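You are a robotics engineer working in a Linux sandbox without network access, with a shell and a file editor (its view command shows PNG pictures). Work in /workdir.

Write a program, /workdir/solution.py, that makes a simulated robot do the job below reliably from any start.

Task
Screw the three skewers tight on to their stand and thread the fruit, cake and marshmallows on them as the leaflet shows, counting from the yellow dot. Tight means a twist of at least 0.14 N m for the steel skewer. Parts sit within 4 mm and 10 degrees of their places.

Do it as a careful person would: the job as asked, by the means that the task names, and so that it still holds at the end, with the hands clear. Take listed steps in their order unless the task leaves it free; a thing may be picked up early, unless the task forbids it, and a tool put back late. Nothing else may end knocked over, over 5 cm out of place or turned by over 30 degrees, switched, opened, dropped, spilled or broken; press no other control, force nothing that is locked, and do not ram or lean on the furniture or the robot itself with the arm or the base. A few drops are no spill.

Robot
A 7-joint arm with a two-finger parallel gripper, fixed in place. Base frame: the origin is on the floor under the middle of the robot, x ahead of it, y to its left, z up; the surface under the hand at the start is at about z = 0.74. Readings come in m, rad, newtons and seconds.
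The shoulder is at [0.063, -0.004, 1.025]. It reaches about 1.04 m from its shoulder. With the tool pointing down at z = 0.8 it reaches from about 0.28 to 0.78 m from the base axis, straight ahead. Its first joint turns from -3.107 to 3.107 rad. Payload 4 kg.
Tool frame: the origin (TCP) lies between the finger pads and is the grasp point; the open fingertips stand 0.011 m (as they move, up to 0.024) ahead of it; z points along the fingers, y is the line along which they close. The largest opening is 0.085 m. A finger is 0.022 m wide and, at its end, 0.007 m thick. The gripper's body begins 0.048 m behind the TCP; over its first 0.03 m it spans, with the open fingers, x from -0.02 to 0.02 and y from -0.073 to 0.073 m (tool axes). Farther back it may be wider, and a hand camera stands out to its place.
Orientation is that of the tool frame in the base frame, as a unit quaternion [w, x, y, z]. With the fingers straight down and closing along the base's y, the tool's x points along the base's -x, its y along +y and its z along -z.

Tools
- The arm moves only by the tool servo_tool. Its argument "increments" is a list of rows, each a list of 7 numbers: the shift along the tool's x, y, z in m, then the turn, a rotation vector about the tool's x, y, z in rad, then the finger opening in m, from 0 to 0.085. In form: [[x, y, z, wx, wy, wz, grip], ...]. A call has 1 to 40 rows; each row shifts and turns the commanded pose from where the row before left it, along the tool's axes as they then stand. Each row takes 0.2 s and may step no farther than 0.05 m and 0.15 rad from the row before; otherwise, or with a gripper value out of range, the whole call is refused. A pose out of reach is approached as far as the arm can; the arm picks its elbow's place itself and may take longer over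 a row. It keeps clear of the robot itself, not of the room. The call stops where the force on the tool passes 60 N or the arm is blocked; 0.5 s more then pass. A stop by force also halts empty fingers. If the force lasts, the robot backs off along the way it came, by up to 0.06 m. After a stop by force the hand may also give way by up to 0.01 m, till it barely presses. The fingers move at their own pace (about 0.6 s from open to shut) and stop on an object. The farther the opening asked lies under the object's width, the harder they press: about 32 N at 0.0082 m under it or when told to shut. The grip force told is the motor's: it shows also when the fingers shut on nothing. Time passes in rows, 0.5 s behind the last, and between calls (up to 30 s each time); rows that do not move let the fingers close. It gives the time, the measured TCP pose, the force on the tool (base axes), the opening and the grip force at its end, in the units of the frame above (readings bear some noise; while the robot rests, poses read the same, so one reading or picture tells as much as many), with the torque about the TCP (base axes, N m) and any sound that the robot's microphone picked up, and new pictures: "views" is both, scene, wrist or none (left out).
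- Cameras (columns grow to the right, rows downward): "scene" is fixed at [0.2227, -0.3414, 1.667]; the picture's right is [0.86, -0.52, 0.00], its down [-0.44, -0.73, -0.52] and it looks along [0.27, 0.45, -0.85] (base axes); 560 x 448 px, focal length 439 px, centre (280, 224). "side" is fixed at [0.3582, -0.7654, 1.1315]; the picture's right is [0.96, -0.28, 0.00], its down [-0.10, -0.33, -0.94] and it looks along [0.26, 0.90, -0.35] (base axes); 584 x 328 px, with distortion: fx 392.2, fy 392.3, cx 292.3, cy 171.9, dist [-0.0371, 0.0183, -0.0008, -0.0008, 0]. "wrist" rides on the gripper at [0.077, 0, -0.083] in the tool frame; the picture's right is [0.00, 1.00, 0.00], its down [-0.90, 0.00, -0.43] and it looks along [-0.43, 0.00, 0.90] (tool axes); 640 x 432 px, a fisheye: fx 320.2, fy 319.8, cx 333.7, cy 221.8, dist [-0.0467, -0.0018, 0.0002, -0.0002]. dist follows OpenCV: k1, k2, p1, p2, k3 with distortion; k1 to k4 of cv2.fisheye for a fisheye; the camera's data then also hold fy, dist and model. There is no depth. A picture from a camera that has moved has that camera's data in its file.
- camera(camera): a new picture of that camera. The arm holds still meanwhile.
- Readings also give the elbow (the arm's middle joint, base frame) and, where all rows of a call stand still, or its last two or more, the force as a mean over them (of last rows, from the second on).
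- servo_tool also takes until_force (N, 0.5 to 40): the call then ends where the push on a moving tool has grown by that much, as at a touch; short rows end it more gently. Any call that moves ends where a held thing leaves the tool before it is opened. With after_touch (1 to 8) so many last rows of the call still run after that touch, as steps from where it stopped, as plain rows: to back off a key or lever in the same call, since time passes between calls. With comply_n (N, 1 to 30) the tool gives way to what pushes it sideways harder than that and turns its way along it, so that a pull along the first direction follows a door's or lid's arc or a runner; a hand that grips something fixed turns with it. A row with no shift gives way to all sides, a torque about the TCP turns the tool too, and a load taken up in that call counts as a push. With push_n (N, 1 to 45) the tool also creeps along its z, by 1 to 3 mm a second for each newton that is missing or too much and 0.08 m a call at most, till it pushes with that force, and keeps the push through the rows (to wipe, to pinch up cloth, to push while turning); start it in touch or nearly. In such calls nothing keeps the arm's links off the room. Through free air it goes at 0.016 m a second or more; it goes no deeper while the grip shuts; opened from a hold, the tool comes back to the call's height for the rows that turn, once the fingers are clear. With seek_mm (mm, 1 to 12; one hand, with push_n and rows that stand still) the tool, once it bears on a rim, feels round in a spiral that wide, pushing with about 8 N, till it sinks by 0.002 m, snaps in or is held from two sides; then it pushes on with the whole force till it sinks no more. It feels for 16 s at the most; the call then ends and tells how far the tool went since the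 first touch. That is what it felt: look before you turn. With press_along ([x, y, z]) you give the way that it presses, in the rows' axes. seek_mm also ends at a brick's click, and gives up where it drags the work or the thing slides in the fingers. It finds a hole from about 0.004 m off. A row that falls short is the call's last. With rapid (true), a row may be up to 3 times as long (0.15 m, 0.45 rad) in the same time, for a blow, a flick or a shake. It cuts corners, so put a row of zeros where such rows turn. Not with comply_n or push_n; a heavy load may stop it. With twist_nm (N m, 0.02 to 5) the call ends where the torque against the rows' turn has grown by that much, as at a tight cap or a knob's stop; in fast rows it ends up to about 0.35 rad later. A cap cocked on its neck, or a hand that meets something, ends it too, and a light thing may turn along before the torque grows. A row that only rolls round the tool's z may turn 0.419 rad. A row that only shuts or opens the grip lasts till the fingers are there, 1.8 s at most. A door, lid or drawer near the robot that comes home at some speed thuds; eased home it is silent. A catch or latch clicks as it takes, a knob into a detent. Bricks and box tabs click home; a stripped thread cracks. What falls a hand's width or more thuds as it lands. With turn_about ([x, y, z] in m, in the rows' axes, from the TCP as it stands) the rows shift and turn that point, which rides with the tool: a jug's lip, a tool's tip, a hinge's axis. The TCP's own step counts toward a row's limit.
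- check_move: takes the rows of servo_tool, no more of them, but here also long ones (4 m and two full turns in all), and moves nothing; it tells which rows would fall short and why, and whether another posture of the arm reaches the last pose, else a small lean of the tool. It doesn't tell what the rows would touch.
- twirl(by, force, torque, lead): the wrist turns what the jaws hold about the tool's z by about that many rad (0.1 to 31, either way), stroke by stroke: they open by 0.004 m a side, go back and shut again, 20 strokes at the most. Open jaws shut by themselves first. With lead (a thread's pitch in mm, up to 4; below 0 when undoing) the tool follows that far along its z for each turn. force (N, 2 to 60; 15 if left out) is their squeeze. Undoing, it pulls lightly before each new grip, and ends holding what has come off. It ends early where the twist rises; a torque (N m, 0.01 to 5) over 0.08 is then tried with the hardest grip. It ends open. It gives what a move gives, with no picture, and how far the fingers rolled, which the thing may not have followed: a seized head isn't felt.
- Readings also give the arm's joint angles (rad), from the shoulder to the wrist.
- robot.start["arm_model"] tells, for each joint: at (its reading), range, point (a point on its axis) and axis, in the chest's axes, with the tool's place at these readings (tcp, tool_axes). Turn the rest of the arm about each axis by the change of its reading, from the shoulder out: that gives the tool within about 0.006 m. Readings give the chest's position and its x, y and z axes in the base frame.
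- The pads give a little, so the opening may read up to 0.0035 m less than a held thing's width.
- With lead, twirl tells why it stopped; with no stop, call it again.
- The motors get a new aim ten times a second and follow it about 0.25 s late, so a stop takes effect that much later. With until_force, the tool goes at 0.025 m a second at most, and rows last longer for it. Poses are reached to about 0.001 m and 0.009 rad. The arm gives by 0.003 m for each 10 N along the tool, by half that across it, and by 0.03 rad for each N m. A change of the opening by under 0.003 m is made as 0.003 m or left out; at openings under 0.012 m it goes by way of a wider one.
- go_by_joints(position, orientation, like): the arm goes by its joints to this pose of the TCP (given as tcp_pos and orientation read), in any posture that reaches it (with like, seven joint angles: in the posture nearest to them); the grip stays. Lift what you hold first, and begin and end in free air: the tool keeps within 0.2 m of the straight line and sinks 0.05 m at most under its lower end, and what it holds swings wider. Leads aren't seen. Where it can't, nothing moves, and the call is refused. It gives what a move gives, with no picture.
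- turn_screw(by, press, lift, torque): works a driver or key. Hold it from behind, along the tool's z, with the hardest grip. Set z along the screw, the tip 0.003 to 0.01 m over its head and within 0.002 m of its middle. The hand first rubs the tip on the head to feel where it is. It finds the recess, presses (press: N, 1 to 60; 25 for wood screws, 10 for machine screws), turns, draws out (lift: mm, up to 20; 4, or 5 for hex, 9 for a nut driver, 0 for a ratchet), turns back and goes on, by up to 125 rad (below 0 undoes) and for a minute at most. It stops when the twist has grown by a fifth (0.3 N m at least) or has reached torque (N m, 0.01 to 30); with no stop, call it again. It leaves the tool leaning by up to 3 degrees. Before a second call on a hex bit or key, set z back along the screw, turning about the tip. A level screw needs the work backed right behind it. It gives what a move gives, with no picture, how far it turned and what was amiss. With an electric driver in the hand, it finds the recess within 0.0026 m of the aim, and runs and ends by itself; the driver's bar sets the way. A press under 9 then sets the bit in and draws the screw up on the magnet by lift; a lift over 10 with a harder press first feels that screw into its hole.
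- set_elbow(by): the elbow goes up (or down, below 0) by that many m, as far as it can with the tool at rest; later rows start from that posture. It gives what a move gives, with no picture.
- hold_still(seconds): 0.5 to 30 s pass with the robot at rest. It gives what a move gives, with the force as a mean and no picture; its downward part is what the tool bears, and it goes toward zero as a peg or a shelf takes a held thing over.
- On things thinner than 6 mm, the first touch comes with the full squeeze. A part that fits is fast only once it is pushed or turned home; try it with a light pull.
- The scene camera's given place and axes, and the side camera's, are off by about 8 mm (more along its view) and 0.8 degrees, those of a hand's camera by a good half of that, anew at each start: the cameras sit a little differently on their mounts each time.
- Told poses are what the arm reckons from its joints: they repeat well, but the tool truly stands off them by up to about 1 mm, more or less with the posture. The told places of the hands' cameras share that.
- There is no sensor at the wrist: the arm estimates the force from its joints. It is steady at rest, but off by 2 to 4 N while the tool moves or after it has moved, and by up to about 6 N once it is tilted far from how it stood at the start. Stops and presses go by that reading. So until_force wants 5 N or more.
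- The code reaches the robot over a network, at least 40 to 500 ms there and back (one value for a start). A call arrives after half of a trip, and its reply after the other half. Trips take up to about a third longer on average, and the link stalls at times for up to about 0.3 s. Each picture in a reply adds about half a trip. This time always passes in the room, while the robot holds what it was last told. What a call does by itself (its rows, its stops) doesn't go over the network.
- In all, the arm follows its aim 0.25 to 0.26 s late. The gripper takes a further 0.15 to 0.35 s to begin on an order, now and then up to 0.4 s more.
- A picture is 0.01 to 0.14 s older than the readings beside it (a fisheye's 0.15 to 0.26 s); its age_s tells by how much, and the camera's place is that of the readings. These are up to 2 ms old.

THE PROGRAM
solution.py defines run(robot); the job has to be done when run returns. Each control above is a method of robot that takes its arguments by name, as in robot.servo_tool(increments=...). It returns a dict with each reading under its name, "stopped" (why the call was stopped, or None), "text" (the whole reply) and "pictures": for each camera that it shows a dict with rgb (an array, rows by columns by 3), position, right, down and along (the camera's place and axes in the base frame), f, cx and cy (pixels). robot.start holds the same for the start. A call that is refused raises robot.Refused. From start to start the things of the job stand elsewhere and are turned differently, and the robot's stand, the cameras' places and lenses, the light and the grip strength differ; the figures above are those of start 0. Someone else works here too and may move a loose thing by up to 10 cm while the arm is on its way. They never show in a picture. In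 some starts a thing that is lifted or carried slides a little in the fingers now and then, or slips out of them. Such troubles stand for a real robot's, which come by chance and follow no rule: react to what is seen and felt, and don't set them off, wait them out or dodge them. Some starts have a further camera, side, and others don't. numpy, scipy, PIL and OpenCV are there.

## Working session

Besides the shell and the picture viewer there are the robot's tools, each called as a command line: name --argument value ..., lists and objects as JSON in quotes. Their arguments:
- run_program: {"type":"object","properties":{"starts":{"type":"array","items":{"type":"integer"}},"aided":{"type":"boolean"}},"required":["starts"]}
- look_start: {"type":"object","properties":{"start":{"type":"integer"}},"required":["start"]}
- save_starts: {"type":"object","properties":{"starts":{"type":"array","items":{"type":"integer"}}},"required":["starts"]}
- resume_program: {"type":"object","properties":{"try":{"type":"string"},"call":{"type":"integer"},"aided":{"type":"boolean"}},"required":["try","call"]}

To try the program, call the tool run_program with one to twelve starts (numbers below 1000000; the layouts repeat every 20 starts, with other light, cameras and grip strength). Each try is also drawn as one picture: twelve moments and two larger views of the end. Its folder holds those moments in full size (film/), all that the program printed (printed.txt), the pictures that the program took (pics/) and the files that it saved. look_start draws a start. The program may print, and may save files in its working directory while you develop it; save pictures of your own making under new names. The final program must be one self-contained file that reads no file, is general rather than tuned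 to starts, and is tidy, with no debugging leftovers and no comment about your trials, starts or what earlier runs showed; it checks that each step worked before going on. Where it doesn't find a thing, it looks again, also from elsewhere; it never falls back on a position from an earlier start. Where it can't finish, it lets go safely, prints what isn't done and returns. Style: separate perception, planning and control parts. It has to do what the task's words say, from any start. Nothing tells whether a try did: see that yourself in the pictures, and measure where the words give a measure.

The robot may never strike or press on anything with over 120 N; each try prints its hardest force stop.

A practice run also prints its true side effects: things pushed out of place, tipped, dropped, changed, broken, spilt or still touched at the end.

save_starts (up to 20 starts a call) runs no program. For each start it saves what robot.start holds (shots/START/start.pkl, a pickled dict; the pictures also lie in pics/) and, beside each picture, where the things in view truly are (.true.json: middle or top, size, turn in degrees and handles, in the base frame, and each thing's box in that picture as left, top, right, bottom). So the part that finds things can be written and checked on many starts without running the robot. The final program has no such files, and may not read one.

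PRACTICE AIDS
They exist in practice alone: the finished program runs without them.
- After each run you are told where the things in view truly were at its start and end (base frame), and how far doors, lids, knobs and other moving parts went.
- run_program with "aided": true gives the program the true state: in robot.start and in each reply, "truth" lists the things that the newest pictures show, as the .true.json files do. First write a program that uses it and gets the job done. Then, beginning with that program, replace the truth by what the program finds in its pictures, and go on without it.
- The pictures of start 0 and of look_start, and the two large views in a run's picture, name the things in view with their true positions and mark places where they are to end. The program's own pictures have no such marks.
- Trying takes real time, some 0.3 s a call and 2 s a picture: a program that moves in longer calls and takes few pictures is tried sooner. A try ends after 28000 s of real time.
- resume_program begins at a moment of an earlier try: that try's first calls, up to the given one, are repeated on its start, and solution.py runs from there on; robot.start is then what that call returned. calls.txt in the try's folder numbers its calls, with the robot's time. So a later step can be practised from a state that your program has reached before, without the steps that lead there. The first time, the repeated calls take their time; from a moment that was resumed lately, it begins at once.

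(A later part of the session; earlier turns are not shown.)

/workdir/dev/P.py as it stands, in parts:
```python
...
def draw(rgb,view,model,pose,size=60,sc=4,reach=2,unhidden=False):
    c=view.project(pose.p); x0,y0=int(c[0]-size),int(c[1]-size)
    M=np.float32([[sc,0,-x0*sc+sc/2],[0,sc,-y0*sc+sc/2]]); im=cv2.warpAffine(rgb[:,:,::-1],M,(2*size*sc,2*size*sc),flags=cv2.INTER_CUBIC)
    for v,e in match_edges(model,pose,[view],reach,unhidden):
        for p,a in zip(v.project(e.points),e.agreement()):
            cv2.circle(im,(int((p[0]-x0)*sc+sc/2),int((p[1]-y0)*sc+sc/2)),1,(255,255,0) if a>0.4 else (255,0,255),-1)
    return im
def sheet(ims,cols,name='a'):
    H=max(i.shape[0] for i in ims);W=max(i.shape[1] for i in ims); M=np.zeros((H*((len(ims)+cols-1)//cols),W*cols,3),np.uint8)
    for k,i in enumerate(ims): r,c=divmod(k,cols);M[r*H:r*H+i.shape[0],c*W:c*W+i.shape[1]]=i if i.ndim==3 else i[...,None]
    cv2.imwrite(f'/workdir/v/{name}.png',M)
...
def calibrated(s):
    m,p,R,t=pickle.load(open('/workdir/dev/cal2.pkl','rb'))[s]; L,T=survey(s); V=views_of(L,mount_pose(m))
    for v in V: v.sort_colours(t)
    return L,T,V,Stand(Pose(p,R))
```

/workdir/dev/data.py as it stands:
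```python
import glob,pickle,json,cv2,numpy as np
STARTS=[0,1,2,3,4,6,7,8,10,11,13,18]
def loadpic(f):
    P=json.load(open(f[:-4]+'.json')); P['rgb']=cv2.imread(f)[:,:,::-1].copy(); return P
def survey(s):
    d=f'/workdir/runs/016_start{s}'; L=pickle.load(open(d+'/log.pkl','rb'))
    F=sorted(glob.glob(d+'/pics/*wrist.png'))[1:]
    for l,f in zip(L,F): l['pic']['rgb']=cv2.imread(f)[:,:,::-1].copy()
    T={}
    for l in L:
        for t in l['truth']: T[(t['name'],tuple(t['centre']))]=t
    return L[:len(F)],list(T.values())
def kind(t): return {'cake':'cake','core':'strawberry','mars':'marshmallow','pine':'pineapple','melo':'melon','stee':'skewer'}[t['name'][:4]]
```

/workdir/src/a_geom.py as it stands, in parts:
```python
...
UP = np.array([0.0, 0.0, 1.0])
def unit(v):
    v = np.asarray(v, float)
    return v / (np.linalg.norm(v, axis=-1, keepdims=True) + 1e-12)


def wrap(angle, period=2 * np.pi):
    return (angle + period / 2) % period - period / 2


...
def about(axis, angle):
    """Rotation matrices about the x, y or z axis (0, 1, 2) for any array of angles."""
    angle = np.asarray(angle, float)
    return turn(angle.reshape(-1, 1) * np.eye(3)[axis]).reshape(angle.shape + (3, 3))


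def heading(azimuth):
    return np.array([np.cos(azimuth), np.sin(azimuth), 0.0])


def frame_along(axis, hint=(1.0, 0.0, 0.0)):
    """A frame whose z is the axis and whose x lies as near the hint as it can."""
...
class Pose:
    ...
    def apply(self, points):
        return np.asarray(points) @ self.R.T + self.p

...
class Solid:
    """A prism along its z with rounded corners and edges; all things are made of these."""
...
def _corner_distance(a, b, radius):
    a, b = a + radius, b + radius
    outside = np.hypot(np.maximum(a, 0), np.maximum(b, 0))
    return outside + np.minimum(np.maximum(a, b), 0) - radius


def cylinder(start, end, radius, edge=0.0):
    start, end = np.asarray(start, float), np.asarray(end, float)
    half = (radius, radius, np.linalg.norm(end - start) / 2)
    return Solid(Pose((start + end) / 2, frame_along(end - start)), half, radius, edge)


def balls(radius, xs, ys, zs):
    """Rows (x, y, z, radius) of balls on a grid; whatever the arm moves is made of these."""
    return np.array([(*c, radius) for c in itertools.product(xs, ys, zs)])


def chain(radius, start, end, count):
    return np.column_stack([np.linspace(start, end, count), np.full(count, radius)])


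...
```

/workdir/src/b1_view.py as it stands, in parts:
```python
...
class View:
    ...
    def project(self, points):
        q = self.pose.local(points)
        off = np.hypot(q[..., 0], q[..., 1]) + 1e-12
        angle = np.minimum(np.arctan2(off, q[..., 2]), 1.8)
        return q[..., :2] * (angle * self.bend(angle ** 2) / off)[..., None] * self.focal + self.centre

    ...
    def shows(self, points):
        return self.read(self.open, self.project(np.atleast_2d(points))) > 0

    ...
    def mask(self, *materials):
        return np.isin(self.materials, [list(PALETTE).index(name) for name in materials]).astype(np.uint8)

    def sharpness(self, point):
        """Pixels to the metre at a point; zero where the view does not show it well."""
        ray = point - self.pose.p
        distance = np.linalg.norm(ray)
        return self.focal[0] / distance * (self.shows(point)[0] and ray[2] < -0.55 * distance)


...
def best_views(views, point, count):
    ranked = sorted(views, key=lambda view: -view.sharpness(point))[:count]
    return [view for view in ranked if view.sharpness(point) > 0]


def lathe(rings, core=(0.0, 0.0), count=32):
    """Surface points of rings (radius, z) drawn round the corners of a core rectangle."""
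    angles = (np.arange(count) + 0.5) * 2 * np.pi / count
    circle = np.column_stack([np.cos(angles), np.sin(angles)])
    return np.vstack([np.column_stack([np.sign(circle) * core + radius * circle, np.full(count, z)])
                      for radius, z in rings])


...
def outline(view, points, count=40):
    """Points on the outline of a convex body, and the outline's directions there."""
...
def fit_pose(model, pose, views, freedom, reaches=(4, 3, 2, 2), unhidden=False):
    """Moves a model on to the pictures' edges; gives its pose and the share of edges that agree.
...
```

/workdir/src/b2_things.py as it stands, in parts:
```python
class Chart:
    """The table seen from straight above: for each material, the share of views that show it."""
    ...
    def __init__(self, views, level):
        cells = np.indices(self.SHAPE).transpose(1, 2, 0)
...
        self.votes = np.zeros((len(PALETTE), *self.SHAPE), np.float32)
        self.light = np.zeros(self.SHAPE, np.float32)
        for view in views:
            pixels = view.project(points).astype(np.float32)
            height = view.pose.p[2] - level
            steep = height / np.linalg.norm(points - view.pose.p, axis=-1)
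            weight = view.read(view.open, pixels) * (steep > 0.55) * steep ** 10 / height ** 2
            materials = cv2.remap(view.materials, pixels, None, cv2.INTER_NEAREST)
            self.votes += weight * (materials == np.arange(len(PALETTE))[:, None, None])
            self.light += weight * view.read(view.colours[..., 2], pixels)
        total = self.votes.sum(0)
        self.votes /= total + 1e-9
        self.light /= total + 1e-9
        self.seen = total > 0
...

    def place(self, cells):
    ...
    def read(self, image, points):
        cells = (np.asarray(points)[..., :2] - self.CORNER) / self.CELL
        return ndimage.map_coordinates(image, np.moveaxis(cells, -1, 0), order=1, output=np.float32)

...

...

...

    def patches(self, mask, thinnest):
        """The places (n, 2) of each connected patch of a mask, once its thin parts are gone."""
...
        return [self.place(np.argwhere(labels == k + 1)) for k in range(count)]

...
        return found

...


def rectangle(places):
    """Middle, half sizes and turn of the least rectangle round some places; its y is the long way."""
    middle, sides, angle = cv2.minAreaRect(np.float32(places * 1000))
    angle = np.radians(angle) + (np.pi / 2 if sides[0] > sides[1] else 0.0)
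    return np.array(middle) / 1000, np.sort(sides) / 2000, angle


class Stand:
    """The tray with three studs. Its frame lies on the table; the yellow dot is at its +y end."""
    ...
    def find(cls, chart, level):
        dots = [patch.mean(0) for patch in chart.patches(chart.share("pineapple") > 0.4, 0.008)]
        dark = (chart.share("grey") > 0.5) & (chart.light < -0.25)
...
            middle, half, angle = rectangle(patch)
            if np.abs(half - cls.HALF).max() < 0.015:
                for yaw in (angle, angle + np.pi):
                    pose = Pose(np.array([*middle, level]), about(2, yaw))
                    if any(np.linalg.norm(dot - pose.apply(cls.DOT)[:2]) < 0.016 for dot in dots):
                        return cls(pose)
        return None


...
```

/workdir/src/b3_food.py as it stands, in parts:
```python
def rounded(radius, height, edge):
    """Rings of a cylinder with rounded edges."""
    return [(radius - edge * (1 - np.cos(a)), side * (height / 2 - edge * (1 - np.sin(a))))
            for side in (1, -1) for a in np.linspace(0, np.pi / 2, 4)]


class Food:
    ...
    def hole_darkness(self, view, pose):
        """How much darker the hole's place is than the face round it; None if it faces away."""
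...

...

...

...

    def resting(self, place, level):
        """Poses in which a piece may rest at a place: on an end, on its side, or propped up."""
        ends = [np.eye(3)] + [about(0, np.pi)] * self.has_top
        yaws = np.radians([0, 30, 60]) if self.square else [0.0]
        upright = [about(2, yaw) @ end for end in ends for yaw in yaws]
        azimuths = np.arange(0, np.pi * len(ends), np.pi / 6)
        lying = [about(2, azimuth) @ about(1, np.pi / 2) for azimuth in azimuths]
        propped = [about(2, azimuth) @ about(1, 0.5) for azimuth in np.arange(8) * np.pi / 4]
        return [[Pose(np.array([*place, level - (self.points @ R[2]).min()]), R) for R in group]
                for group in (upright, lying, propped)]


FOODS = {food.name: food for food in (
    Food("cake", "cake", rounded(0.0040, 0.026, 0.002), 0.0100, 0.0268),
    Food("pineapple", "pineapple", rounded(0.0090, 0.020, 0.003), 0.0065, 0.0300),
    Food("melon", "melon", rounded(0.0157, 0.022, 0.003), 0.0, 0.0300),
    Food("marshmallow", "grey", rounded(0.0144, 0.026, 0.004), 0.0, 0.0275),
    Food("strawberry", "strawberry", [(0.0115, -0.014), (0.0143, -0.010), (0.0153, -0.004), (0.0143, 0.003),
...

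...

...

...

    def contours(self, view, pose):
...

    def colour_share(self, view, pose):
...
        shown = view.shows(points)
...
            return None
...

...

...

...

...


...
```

View /workdir/v/a.png

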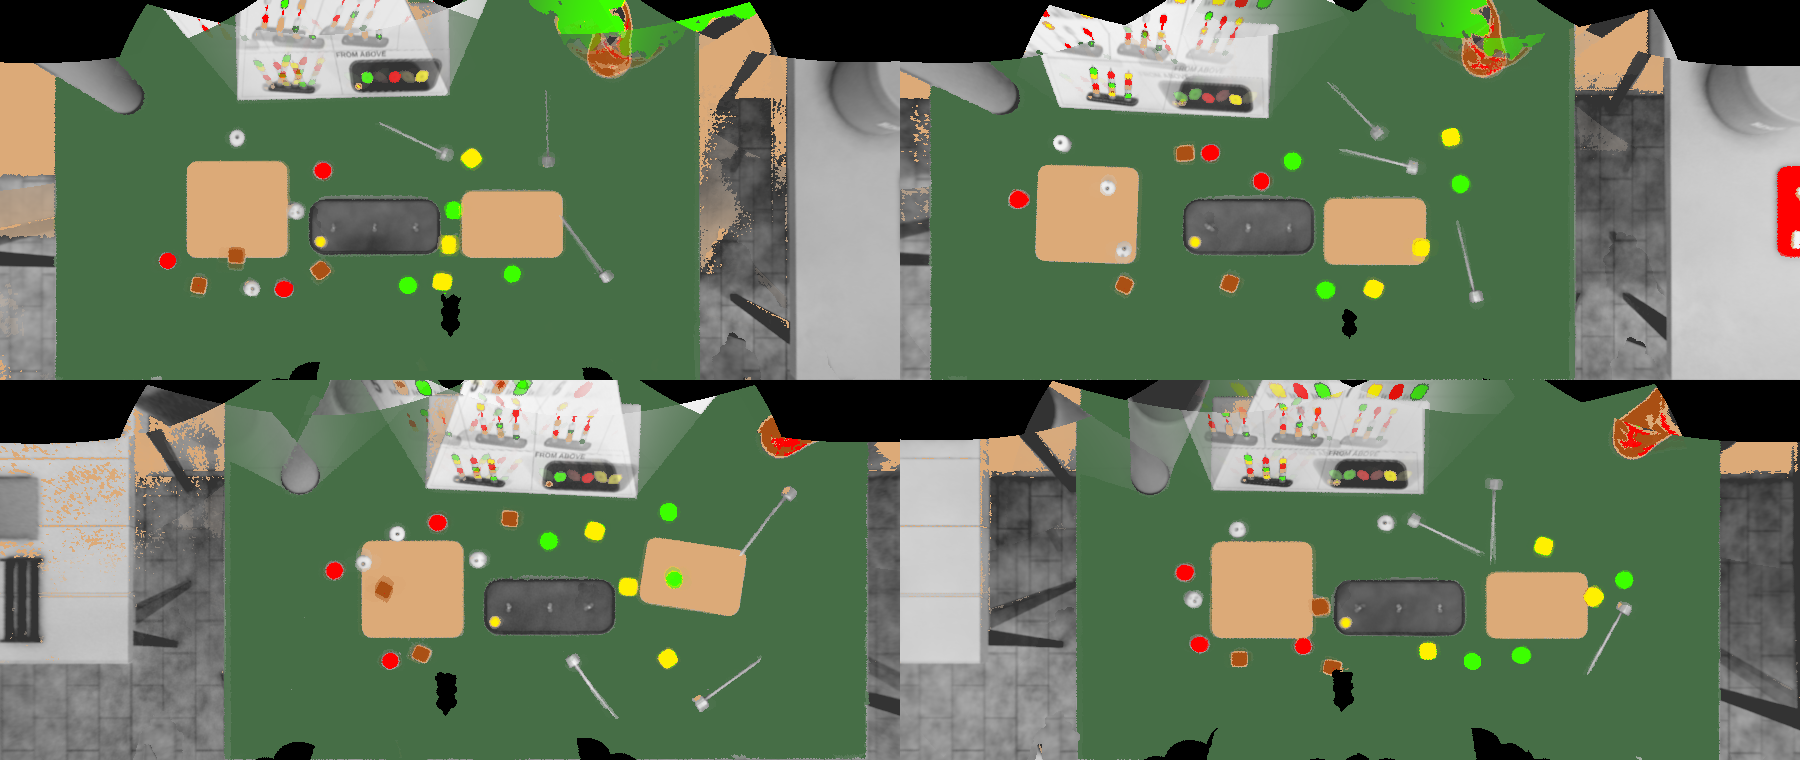

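```bash
cd /workdir
python3 - <<'EOF'
s=open('src/b2_things.py').read()
s=s.replace('''    def patches(self, mask, thinnest):
        """The places (n, 2) of each connected patch of a mask, once its thin parts are gone."""
        size = int(thinnest / self.CELL) | 1
        disc = cv2.getStructuringElement(cv2.MORPH_ELLIPSE, (size, size))
        labels, count = ndimage.label(cv2.morphologyEx(mask.astype(np.uint8), cv2.MORPH_OPEN, disc))
        return [self.place(np.argwhere(labels == k + 1)) for k in range(count)]
''','''    def disc(self, width):
        return cv2.getStructuringElement(cv2.MORPH_ELLIPSE, (int(width / self.CELL) | 1,) * 2)

    def thick(self, mask, thinnest):
        return cv2.morphologyEx(mask.astype(np.uint8), cv2.MORPH_OPEN, self.disc(thinnest)) > 0

    def patches(self, mask, thinnest):
        """The places (n, 2) of each connected patch of a mask, once its thin parts are gone."""
        labels, count = ndimage.label(self.thick(mask, thinnest))
        return [self.place(np.argwhere(labels == k + 1)) for k in range(count)]

    def spots(self, image, least):
        """Places where an image is bright over about a piece's size, the plainest first."""
        inner, outer = (cv2.filter2D(image, -1, disc / disc.sum())
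                        for disc in (self.disc(0.022), self.disc(0.064)))
        merit = (inner - outer) * self.on_table
        cells, found = np.indices(self.SHAPE).transpose(1, 2, 0), []
        while merit.max() > least and len(found) < 12:
            best = np.unravel_index(np.argmax(merit), self.SHAPE)
            merit[np.linalg.norm(cells - best, axis=-1) < 0.024 / self.CELL] = 0
            found.append(self.place(best))
        return found

    def covered(self, solid, margin):
        """The cells that a solid stands on."""
        flat = replace(solid, half=(*solid.half[:2], 1.0))
        return flat.distance(self.points) < margin
''')
s=s.replace('''        points = np.dstack([self.place(cells), np.full(self.SHAPE, level)]).astype(np.float32)
''','''        self.points = points = np.dstack([self.place(cells), np.full(self.SHAPE, level)])
''')
s=s.replace('''        self.seen = total > 0
        self.votes /= total + 1e-9
        self.light /= total + 1e-9
''','''        self.votes /= total + 1e-9
        self.light /= total + 1e-9
        self.seen = total > 0
        self.on_table = np.zeros(self.SHAPE, np.uint8)
        table = cv2.findNonZero(self.thick(self.share("table") > 0.7, 0.04).astype(np.uint8))
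        if table is not None:
            cv2.fillConvexPoly(self.on_table, cv2.convexHull(table), 1)
''')
s=s.replace('''        for patch in chart.patches(ndimage.binary_fill_holes(dark), 0.05):''','''        for patch in chart.patches(ndimage.binary_fill_holes(dark) & chart.on_table, 0.05):''')
open('src/b2_things.py','w').write(s)

s=open('src/b3_food.py').read()
s=s.replace('''    def resting(self, place, level):''','''    def score(self, pose, views, agreement):
        darkness = [d for view in views if (d := self.hole_darkness(view, pose)) is not None]
        return agreement + 0.3 * (np.clip(np.mean(darkness) / 0.4, -0.5, 1) if darkness else 0.3)

    def solids(self, pose):
        return [Solid(pose, (self.width / 2, self.width / 2, self.height / 2), self.corner, 0.003)]

    def shape(self):
        """Balls that fill the body."""
        x, z = self.width / 2 - 0.009, self.height / 2 - 0.009
        return np.vstack([balls(0.009, (-k, k), (-k, k), (-z, z)) for k in [x if self.square else 0.8 * x]]
                         + [[(0, 0, 0, self.height / 2)]])

    def resting(self, place, level):''')
s+='''class Skewer:
    """A steel rod on a round knob. Its frame is at the knob's foot, with z toward the tip."""

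    name = "skewer"
    KNOB_RADIUS, KNOB_HEIGHT, ROD_RADIUS, LENGTH = 0.015, 0.020, 0.0024, 0.162
    points = np.vstack([lathe(rounded(KNOB_RADIUS, KNOB_HEIGHT, 0.001)) + KNOB_HEIGHT / 2 * UP, LENGTH * UP])

    def rod_edges(self, view, pose, start=0.030):
        middle = pose.apply(np.linspace(start, self.LENGTH - 0.016, 24)[:, None] * UP)
        aside = self.ROD_RADIUS * unit(np.cross(pose.axis, middle - view.pose.p))
        return [(middle + side * aside, np.tile(pose.axis, (len(middle), 1))) for side in (1, -1)]

    def contours(self, view, pose):
        return [outline(view, pose.apply(self.points[:-1])), *self.rod_edges(view, pose)]

    def colour_share(self, view, pose):
        """How much of the rod's place in a view is not the table or a board; None if it is hidden."""
        points = pose.apply(np.linspace(0.004, self.LENGTH - 0.03, 24)[:, None] * UP)
        shown = view.shows(points)
        if shown.mean() < 0.4:
            return None
        steel = cv2.dilate(view.mask("grey"), np.ones((5, 5)))
        return view.read(steel, view.project(points))[shown].mean()

    def score(self, pose, views, agreement):
        return agreement

    def solids(self, pose):
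        foot, neck, tip = pose.apply(np.outer([0, self.KNOB_HEIGHT, self.LENGTH], UP))
        return [cylinder(foot, neck, self.KNOB_RADIUS), cylinder(neck, tip, self.ROD_RADIUS)]

    def shape(self):
        knob = lathe([(self.KNOB_RADIUS - 0.005, z) for z in (0.005, 0.015)], count=8)
        return np.vstack([np.column_stack([knob, np.full(len(knob), 0.005)]),
                          chain(self.ROD_RADIUS, self.KNOB_HEIGHT * UP, (self.LENGTH - 0.002) * UP, 16)])

    def lying(self, knob, azimuth, level_at):
        """The pose in which it lies with the middle of its knob over a place."""
        middle = np.array([*knob, level_at(knob) + self.KNOB_RADIUS])
        spans = np.linspace(0.03, self.LENGTH - self.KNOB_HEIGHT / 2, 12)
        slope = max((level_at(knob + span * heading(azimuth)[:2]) + 0.001 - middle[2]) / span for span in spans)
        axis = unit(heading(azimuth) + slope * UP)
        return Pose(middle - self.KNOB_HEIGHT / 2 * axis, frame_along(axis, UP))


SKEWER = Skewer()


'''
open('src/b3_food.py','w').write(s)
EOF
cat > src/b4_scene.py <<'EOF'
@dataclass(eq=False)
class Thing:
    """A piece or a skewer, where it was seen; the score tells how well its shape fitted there."""
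    kind: object
    pose: Pose
    score: float = 0.0

    @classmethod
    def fit(cls, kind, pose, views, freedom, reaches=(4, 3, 2, 2)):
        pose, agreement = fit_pose(kind, pose, views, freedom, reaches)
        return cls(kind, pose, kind.score(pose, views, agreement))

    def solids(self):
        return self.kind.solids(self.pose)

    def share(self, views):
        """How much of its place has its colour, in the views that show that place."""
        shares = [self.kind.colour_share(view, self.pose) for view in views if view.sharpness(self.pose.p)]
        shares = [share for share in shares if share is not None]
        return np.mean(shares) if shares else None


class Clutter:
    """What else stands on the table. It counts as tall wherever the views show no table."""

    HEIGHT = 0.30

    def __init__(self, chart, level, known):
        other = (chart.share("table") < 0.1) & chart.seen
        for solid in known:
            other &= ~chart.covered(solid, 0.01)
        blocked = np.maximum.accumulate(chart.thick(other & (chart.on_table > 0), 0.04), axis=0)
        self.chart, self.top = chart, level + self.HEIGHT
        self.field = chart.CELL * (ndimage.distance_transform_edt(~blocked) - 2.0 * blocked)
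        places = chart.points[blocked] if blocked.any() else chart.points[-1]
        low, high = np.array([*places.min(0)[:2], level]), np.array([*places.max(0)[:2], self.top])
        self.pose, self.half = Pose((low + high) / 2), (high - low) / 2

    def distance(self, points):
        return _corner_distance(self.chart.read(self.field, points), points[..., 2] - self.top, 0.0)


class Scene:
    """What the views tell of the table: the boards, the loose pieces and skewers, and the clutter."""

    BOARD_HEIGHT = 0.012

    def __init__(self, stand, views):
        self.stand, self.views, self.level = stand, views, stand.pose.p[2]
        chart = Chart(views, self.level + self.BOARD_HEIGHT)
        self.boards = list(self.find_boards(chart))
        self.things = []
        self.find_skewers(chart)
        for food in FOODS.values():
            self.find_pieces(chart, food)
        self.clutter = Clutter(chart, self.level, self.supports() + [s for t in self.things for s in t.solids()])

    def supports(self):
        table = Solid(Pose(np.array([0.8, 0.0, self.level - 0.05])), (0.6, 1.2, 0.05))
        return self.boards + self.stand.solids()[:1] + [table] * 0

    def level_at(self, place, margin=0.0):
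        """The height of the top that lies under a place."""
        point = np.array([*place[:2], self.level + 0.006])
        return max([self.level] + [solid.pose.p[2] + solid.half[2] for solid in self.supports()
                                   if solid.distance(point) < margin])

    def find_boards(self, chart):
        wood = ndimage.binary_fill_holes(chart.share("board") + chart.share("cake") > 0.5)
        for patch in chart.patches(wood & chart.on_table & (chart.share("table") < 0.5), 0.06):
            middle, half, angle = rectangle(patch)
            if half[0] > 0.05 and chart.read(chart.share("board"), patch).mean() > 0.6:
                yield Solid(Pose(np.array([*middle, self.level + self.BOARD_HEIGHT / 2]), about(2, angle)),
                            (*half + 0.001, self.BOARD_HEIGHT / 2), 0.01)

    def taken(self, place, margin):
        point = np.array([*place, self.level_at(place) + 0.013])
        return any(solid.distance(point) < margin for thing in self.things for solid in thing.solids())

    def find_skewers(self, chart):
        steel = chart.share("grey")
        azimuths, spans = np.radians(np.arange(0, 360, 1.5)), np.linspace(0.022, 0.130, 28)
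        ways = np.column_stack([np.cos(azimuths), np.sin(azimuths)])[:, None]
        found = []
        for knob in chart.spots(steel, 0.25):
            line, left, right = (chart.read(steel, knob + spans[:, None] * ways + side * ways[..., ::-1] * (1, -1))
                                 for side in (0.0, 0.008, -0.008))
            merit = np.clip(line - np.minimum(left, right), 0, 0.6).mean(1)
            if merit.max() > 0.2:
                pose = SKEWER.lying(knob, azimuths[np.argmax(merit)], self.level_at)
                views = best_views(self.views, pose.apply(0.04 * UP), 4)
                found.append(Thing.fit(SKEWER, pose, views, (0.003,) * 3 + (0.04,) * 3, (4, 3, 2, 1.5)))
        for skewer in sorted(found, key=lambda thing: -thing.score):
            if skewer.score > 0.3 and not self.taken(skewer.pose.apply(0.08 * UP)[:2], 0.009):
                self.things.append(skewer)

    def find_pieces(self, chart, food):
        image = chart.share(food.material)
        if food.material == "grey":
            image = image * (chart.light > -0.1)
        for place in chart.spots(image, 0.3):
            if not self.taken(place, 0.0) and np.linalg.norm(place - self.stand.pose.apply(Stand.DOT)[:2]) > 0.008:
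                piece = self.fit_piece(food, place)
                if piece.score > 0.45 and (piece.share(self.views) or 0) > 0.5:
                    self.things.append(piece)

    def fit_piece(self, food, place):
        """Tries the poses in which a piece may rest, and keeps the one that the views bear out best."""
        level = self.level_at(place)
        views = best_views(self.views, np.array([*place, level + 0.013]), 4)
        fits = []
        for poses in food.resting(place, level):
            fits += [Thing.fit(food, pose, views, (0.005,) * 3 + (0.2,) * 3) for pose in poses]
            best = max(fits, key=lambda thing: thing.score)
            if best.score > 1.0:
                break
        return best
EOF
cat > dev/t15.py <<'EOF'
exec(open('/workdir/dev/P.py').read())
import time
SC={}
for s in ([int(a) for a in sys.argv[1:]] or STARTS):
    L,T,V,st=calibrated(s); t0=time.time(); sc=Scene(st,V[:8]); dt=time.time()-t0
    print('start',s,'t',round(dt,1),len(sc.things),'boards',[(np.array(b.half[:2])*2000).round().tolist() for b in sc.boards],'skewers',[round(t.score,2) for t in sc.things if t.kind is SKEWER])
    used=set()
    for t in T:
        k=kind(t); c=np.array(t['centre']); cand=[x for x in sc.things if x.kind.name==k]
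        mid=lambda x:x.pose.apply(0.081*UP) if k=='skewer' else x.pose.p
        x=min(cand,key=lambda x:np.linalg.norm(mid(x)-c)) if cand else None
        if x is None or np.linalg.norm(mid(x)-c)>0.02: print('   MISSED',k,c,t['tilt']); continue
        used.add(id(x)); tilt=np.degrees(np.arccos(x.pose.axis[2])); e=(mid(x)-c)*1000
        dt=abs(tilt-t['tilt']); dt=dt if k in('strawberry','skewer') else min(dt,abs(180-tilt-t['tilt']))
        dy=np.degrees(wrap(np.arctan2(x.pose.R[1,0],x.pose.R[0,0])-np.radians(t['yaw']),np.pi/2)) if k in('cake','pineapple') and t['tilt']<10 else 0
        if np.abs(e).max()>2.5 or dt>8 or abs(dy)>5 or x.score<0.8 or t['tilt']>10: print('  ',k,c,e.round(1),'tilt',round(tilt),t['tilt'],'dyaw',round(dy),'score',round(x.score,2))
    for x in sc.things:
        if id(x) not in used and x.kind is not SKEWER: print('   EXTRA',x.kind.name,x.pose.p.round(3),round(x.score,2))
EOF
python3 dev/t15.py 2>&1 | sed 's/np.float64//g'
```

```text
start 0 t 4.6 20 boards [[202.0, 202.0], [136.0, 202.0]] skewers [(0.47), (0.45), (0.45), (0.31)]
   strawberry [0.461 0.331 0.754] [-0.1 -0.2 -4.5] tilt 171 0 dyaw 0 score 0.98
   MISSED pineapple [ 0.722 -0.044  0.75 ] 0
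   melon [ 0.617 -0.008  0.755] [ 0.4 -0.9 -0.2] tilt 89 90 dyaw 0 score 0.82
   pineapple [0.475 0.015 0.75 ] [-0.1  1.1 12. ] tilt 46 0 dyaw 2 score 0.88
   MISSED marshmallow [0.617 0.308 0.753] 0
   pineapple [0.549 0.002 0.755] [-0.4 -0.9  0.7] tilt 91 90 dyaw 0 score 0.96
   skewer [0.762 0.072 0.749] [-0.6 -0.3 -0.3] tilt 94 95 dyaw 0 score 0.47
   EXTRA melon [ 1.038 -0.335  0.76 ] 0.67
   EXTRA melon [ 0.986 -0.335  0.753] 0.69
   EXTRA melon [ 0.989 -0.469  0.758] 0.75
start 1 t 5.3 20 boards [[136.0, 204.0], [196.0, 212.0]] skewers [(0.57), (0.54), (0.47)]
   marshmallow [0.697 0.271 0.765] [ 0.  -2.9 -0.2] tilt 2 0 dyaw 0 score 1.07
   pineapple [ 0.471 -0.119  0.75 ] [-4.5 -1.1  2. ] tilt 23 0 dyaw 29 score 0.67
   pineapple [ 0.542 -0.526  0.75 ] [-1.6 -3.7 -1.7] tilt 11 0 dyaw 14 score 0.67
   marshmallow [0.574 0.338 0.753] [ 0.4 -2.8 -0.6] tilt 5 0 dyaw 0 score 0.86
   strawberry [0.64  0.04  0.754] [-0.5 -1.4  1.6] tilt 96 91 dyaw 0 score 0.7
   pineapple [ 0.689 -0.369  0.75 ] [-2.5 -3.1  2.7] tilt 20 0 dyaw 2 score 0.74
   skewer [ 0.489 -0.19   0.749] [-0.7  0.6  2.2] tilt 94 95 dyaw 0 score 0.54
   EXTRA cake [ 0.979 -0.586  0.76 ] 0.48
   EXTRA pineapple [ 0.54  -0.522  0.755] 0.51
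start 2 t 4.5 18 boards [[136.0, 204.0], [196.0, 203.0]] skewers [(0.55), (0.44), (0.39), (0.33)]
   strawberry [0.64  0.66  0.754] [-0.5  1.1 -0.7] tilt 103 103 dyaw 0 score 1.02
   pineapple [ 0.461 -0.05   0.75 ] [0.3 0.9 0.9] tilt 10 0 dyaw -1 score 0.76
   MISSED marshmallow [0.752 0.572 0.753] 0
   pineapple [ 0.764 -0.204  0.75 ] [ 0.8  0.8 -0. ] tilt 16 0 dyaw -9 score 0.68
   skewer [ 0.823 -0.012  0.749] [0.2 1.7 0.8] tilt 94 95 dyaw 0 score 0.39
start 3 t 5.3 20 boards [[196.0, 213.0], [136.0, 206.0]] skewers [(0.57), (0.55), (0.5)]
   strawberry [0.693 0.158 0.754] [ 0.5 -1.3 -4.2] tilt 172 0 dyaw 0 score 1.05
   pineapple [ 0.712 -0.087  0.75 ] [0.4 0.8 2.9] tilt 14 0 dyaw -9 score 0.68
   melon [ 0.459 -0.017  0.751] [-0.1 -1.1  0.4] tilt 12 0 dyaw 0 score 0.75
   pineapple [ 0.535 -0.38   0.75 ] [ 0.2 -3.2  0.3] tilt 13 0 dyaw -17 score 0.79
   marshmallow [0.495 0.25  0.753] [ 0.7 -0.5  1.1] tilt 88 90 dyaw 0 score 0.88
   pineapple [ 0.789 -0.182  0.75 ] [0.4 0.3 3.3] tilt 40 0 dyaw 2 score 0.49
   skewer [ 0.712 -0.406  0.749] [-1.3 -1.6  1.5] tilt 94 95 dyaw 0 score 0.55
   EXTRA melon [ 1.024 -0.342  0.756] 0.78
   EXTRA melon [ 0.991 -0.435  0.754] 0.73
start 4 t 5.6 21 boards [[134.0, 172.0], [202.0, 202.0]] skewers [(0.53), (0.4), (0.4)]
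   cake [0.707 0.293 0.754] [-0.3  1.5  0.5] tilt 94 90 dyaw 0 score 0.72
   strawberry [0.58  0.371 0.754] [ 0.   1.2 -0.2] tilt 101 103 dyaw 0 score 0.99
   marshmallow [0.758 0.165 0.753] [ 0.7  1.3 -0.6] tilt 8 0 dyaw 0 score 0.87
   pineapple [ 0.601 -0.257  0.75 ] [-0.8 -3.2  3.3] tilt 21 0 dyaw -33 score 0.61
   skewer [0.728 0.077 0.749] [ 0.1  0.9 -0.3] tilt 95 95 dyaw 0 score 0.4
   EXTRA cake [ 1.011 -0.347  0.756] 0.52
   EXTRA marshmallow [1.004 0.354 0.75 ] 0.46
   EXTRA marshmallow [0.852 0.138 0.757] 0.47
start 6 t 4.3 20 boards [[137.0, 203.0], [197.0, 203.0]] skewers [(0.53), (0.45), (0.38), (0.34)]
   cake [0.47  0.296 0.753] [-1.3  1.6 -2.7] tilt 4 0 dyaw 3 score 1.06
   MISSED marshmallow [0.55  0.33  0.765] 0
   pineapple [ 0.472 -0.162  0.75 ] [-0.9  0.1 -0.4] tilt 4 0 dyaw 6 score 0.9
   marshmallow [0.476 0.375 0.753] [-1.1 -3.1  1.7] tilt 14 0 dyaw 0 score 0.91
   strawberry [0.506 0.439 0.757] [-0.1 -0.2  0. ] tilt 26 26 dyaw 0 score 1.15
   pineapple [0.707 0.006 0.75 ] [-1.5  0.   0.2] tilt 10 0 dyaw 0 score 0.93
   skewer [0.699 0.166 0.749] [-1.2  1.   0.9] tilt 95 95 dyaw 0 score 0.53
   EXTRA melon [ 0.978 -0.333  0.756] 0.67
   EXTRA marshmallow [0.981 0.5   0.755] 0.57
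start 7 t 6.1 23 boards [[134.0, 204.0], [196.0, 204.0]] skewers [(0.56), (0.52), (0.45), (0.31)]
   cake [0.491 0.349 0.754] [1.7 0.5 0.4] tilt 89 90 dyaw 0 score 0.89
   MISSED marshmallow [0.753 0.427 0.753] 0
   cake [0.748 0.227 0.754] [ 1.6 -0.1  0.6] tilt 88 90 dyaw 0 score 0.85
   skewer [ 0.731 -0.073  0.749] [0.8 0.3 0.9] tilt 95 95 dyaw 0 score 0.52
   EXTRA melon [ 0.987 -0.472  0.758] 0.56
   EXTRA melon [ 1.027 -0.342  0.758] 0.77
   EXTRA melon [ 0.996 -0.373  0.756] 0.81
   EXTRA melon [ 1.002 -0.425  0.756] 0.79
   EXTRA marshmallow [0.834 0.227 0.753] 0.47
start 8 t 5.0 21 boards [[136.0, 204.0], [196.0, 204.0]] skewers [(0.54), (0.52), (0.48)]
   marshmallow [0.494 0.321 0.753] [-0.   2.9 -1.8] tilt 19 0 dyaw 0 score 0.83
   pineapple [ 0.53  -0.413  0.75 ] [-1.7  0.5  1.5] tilt 15 0 dyaw 5 score 0.81
   pineapple [ 0.62  -0.16   0.755] [-0.5  1.7  0.1] tilt 19 30 dyaw 0 score 0.79
   pineapple [ 0.769 -0.42   0.75 ] [2.1 1.3 0.7] tilt 18 0 dyaw -20 score 0.75
   skewer [ 0.44  -0.082  0.749] [-0.5  0.8  2.4] tilt 94 95 dyaw 0 score 0.54
   EXTRA melon [ 0.948 -0.567  0.76 ] 0.63
   EXTRA melon [ 0.942 -0.603  0.758] 0.69
   EXTRA marshmallow [0.858 0.206 0.757] 0.52
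start 10 t 4.4 19 boards [[196.0, 202.0], [137.0, 204.0]] skewers [(0.53), (0.48), (0.35), (0.32)]
   MISSED marshmallow [ 0.68  -0.058  0.753] 0
   pineapple [ 0.625 -0.359  0.75 ] [-0.3  2.7  3.9] tilt 17 0 dyaw 4 score 0.72
   pineapple [ 0.737 -0.291  0.75 ] [-0.6 -0.8  2.6] tilt 15 0 dyaw 4 score 0.8
   melon [ 0.774 -0.439  0.751] [1.6 0.5 2.8] tilt 55 0 dyaw 0 score 0.67
   cake [0.491 0.058 0.754] [ 0.1 -0.4  0.4] tilt 89 90 dyaw 0 score 1.07
   pineapple [ 0.481 -0.438  0.75 ] [-0.5  0.2 -0.2] tilt 9 0 dyaw -11 score 0.82
   skewer [ 0.75  -0.629  0.755] [ 2.  -2.8 -4.9] tilt 90 90 dyaw 0 score 0.35
   EXTRA marshmallow [ 0.826 -0.179  0.756] 0.48
start 11 t 5.1 19 boards [[137.0, 205.0], [196.0, 204.0]] skewers [(0.64), (0.57), (0.49), (0.32)]
   strawberry [0.716 0.066 0.754] [ 0.1 -0.6  0. ] tilt 8 0 dyaw 0 score 1.05
   pineapple [ 0.463 -0.315  0.75 ] [ 2.3 -5.8 -1. ] tilt 23 0 dyaw -18 score 0.78
   MISSED pineapple [ 0.769 -0.265  0.75 ] 0
   MISSED marshmallow [0.651 0.143 0.753] 90
   melon [ 0.639 -0.306  0.755] [ 0.3 -0.7 -0. ] tilt 90 90 dyaw 0 score 0.97
   skewer [ 0.424 -0.358  0.749] [ 0.7 -0.6  0. ] tilt 95 95 dyaw 0 score 0.57
   EXTRA melon [ 0.959 -0.565  0.754] 0.67
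   EXTRA marshmallow [1.    0.561 0.752] 0.49
start 13 t 5.3 19 boards [[134.0, 204.0], [196.0, 210.0]] skewers [(0.57), (0.49), (0.48)]
   strawberry [0.508 0.093 0.754] [-1.  -0.6 -3.6] tilt 173 0 dyaw 0 score 1.04
   pineapple [ 0.708 -0.389  0.75 ] [-1.5 -0.2  0.9] tilt 15 0 dyaw -9 score 0.66
   pineapple [ 0.607 -0.488  0.757] [-2.1  0.1 -0.3] tilt 27 28 dyaw 0 score 1.08
   melon [ 0.641 -0.549  0.751] [-2.3 -1.9 -0.7] tilt 11 0 dyaw 0 score 0.89
   skewer [ 0.757 -0.287  0.749] [ 3.3 -0.4  1.1] tilt 95 95 dyaw 0 score 0.48
   EXTRA cake [ 0.944 -0.546  0.758] 0.52
start 18 t 5.0 20 boards [[136.0, 204.0], [196.0, 202.0]] skewers [(0.54), (0.49), (0.38), (0.37), (0.33)]
   cake [0.503 0.486 0.754] [-1.3 -0.8  0.1] tilt 90 90 dyaw 0 score 1.12
   marshmallow [0.683 0.626 0.753] [-1.4 -2.  -0.1] tilt 92 90 dyaw 0 score 1.0
   pineapple [ 0.468 -0.122  0.75 ] [-2.8  0.1  1.4] tilt 10 0 dyaw -3 score 0.88
   pineapple [ 0.512 -0.066  0.756] [-2.  -0.5  0.5] tilt 28 31 dyaw 0 score 1.07
   skewer [0.453 0.182 0.749] [-0.7 -0.1  2.8] tilt 94 95 dyaw 0 score 0.49
```

```bash
cd /workdir; cat > dev/t16.py <<'EOF'
exec(open('/workdir/dev/P.py').read())
ims=[]
for s,k,c in eval(sys.argv[1]):
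    L,T,V,st=calibrated(s); t=min(T,key=lambda t:np.linalg.norm(np.array(t['centre'][:2])-c)); f=FOODS[k]
    p0=Pose(np.array(t['centre']),about(2,np.radians(t['yaw']))); W=best_views(V[:8],p0.p,4)
    row=[]
    for v in W:
        im=draw(L[V.index(v)]['pic']['rgb'],v,f,p0,24,5); row.append(im)
        row.append(draw(np.dstack([v.mask(f.material)*200]*3),v,f,p0,24,5))
    ims+=row+[0*row[0]]*(8-len(row))
sheet(ims,8)
EOF
python3 dev/t16.py "[(0,'pineapple',(0.722,-0.044)),(0,'pineapple',(0.475,0.015)),(1,'pineapple',(0.542,-0.526)),(3,'pineapple',(0.789,-0.182)),(10,'melon',(0.774,-0.439)),(0,'strawberry',(0.461,0.331)),(8,'marshmallow',(0.494,0.321))]"
```

```text
(no output)
```

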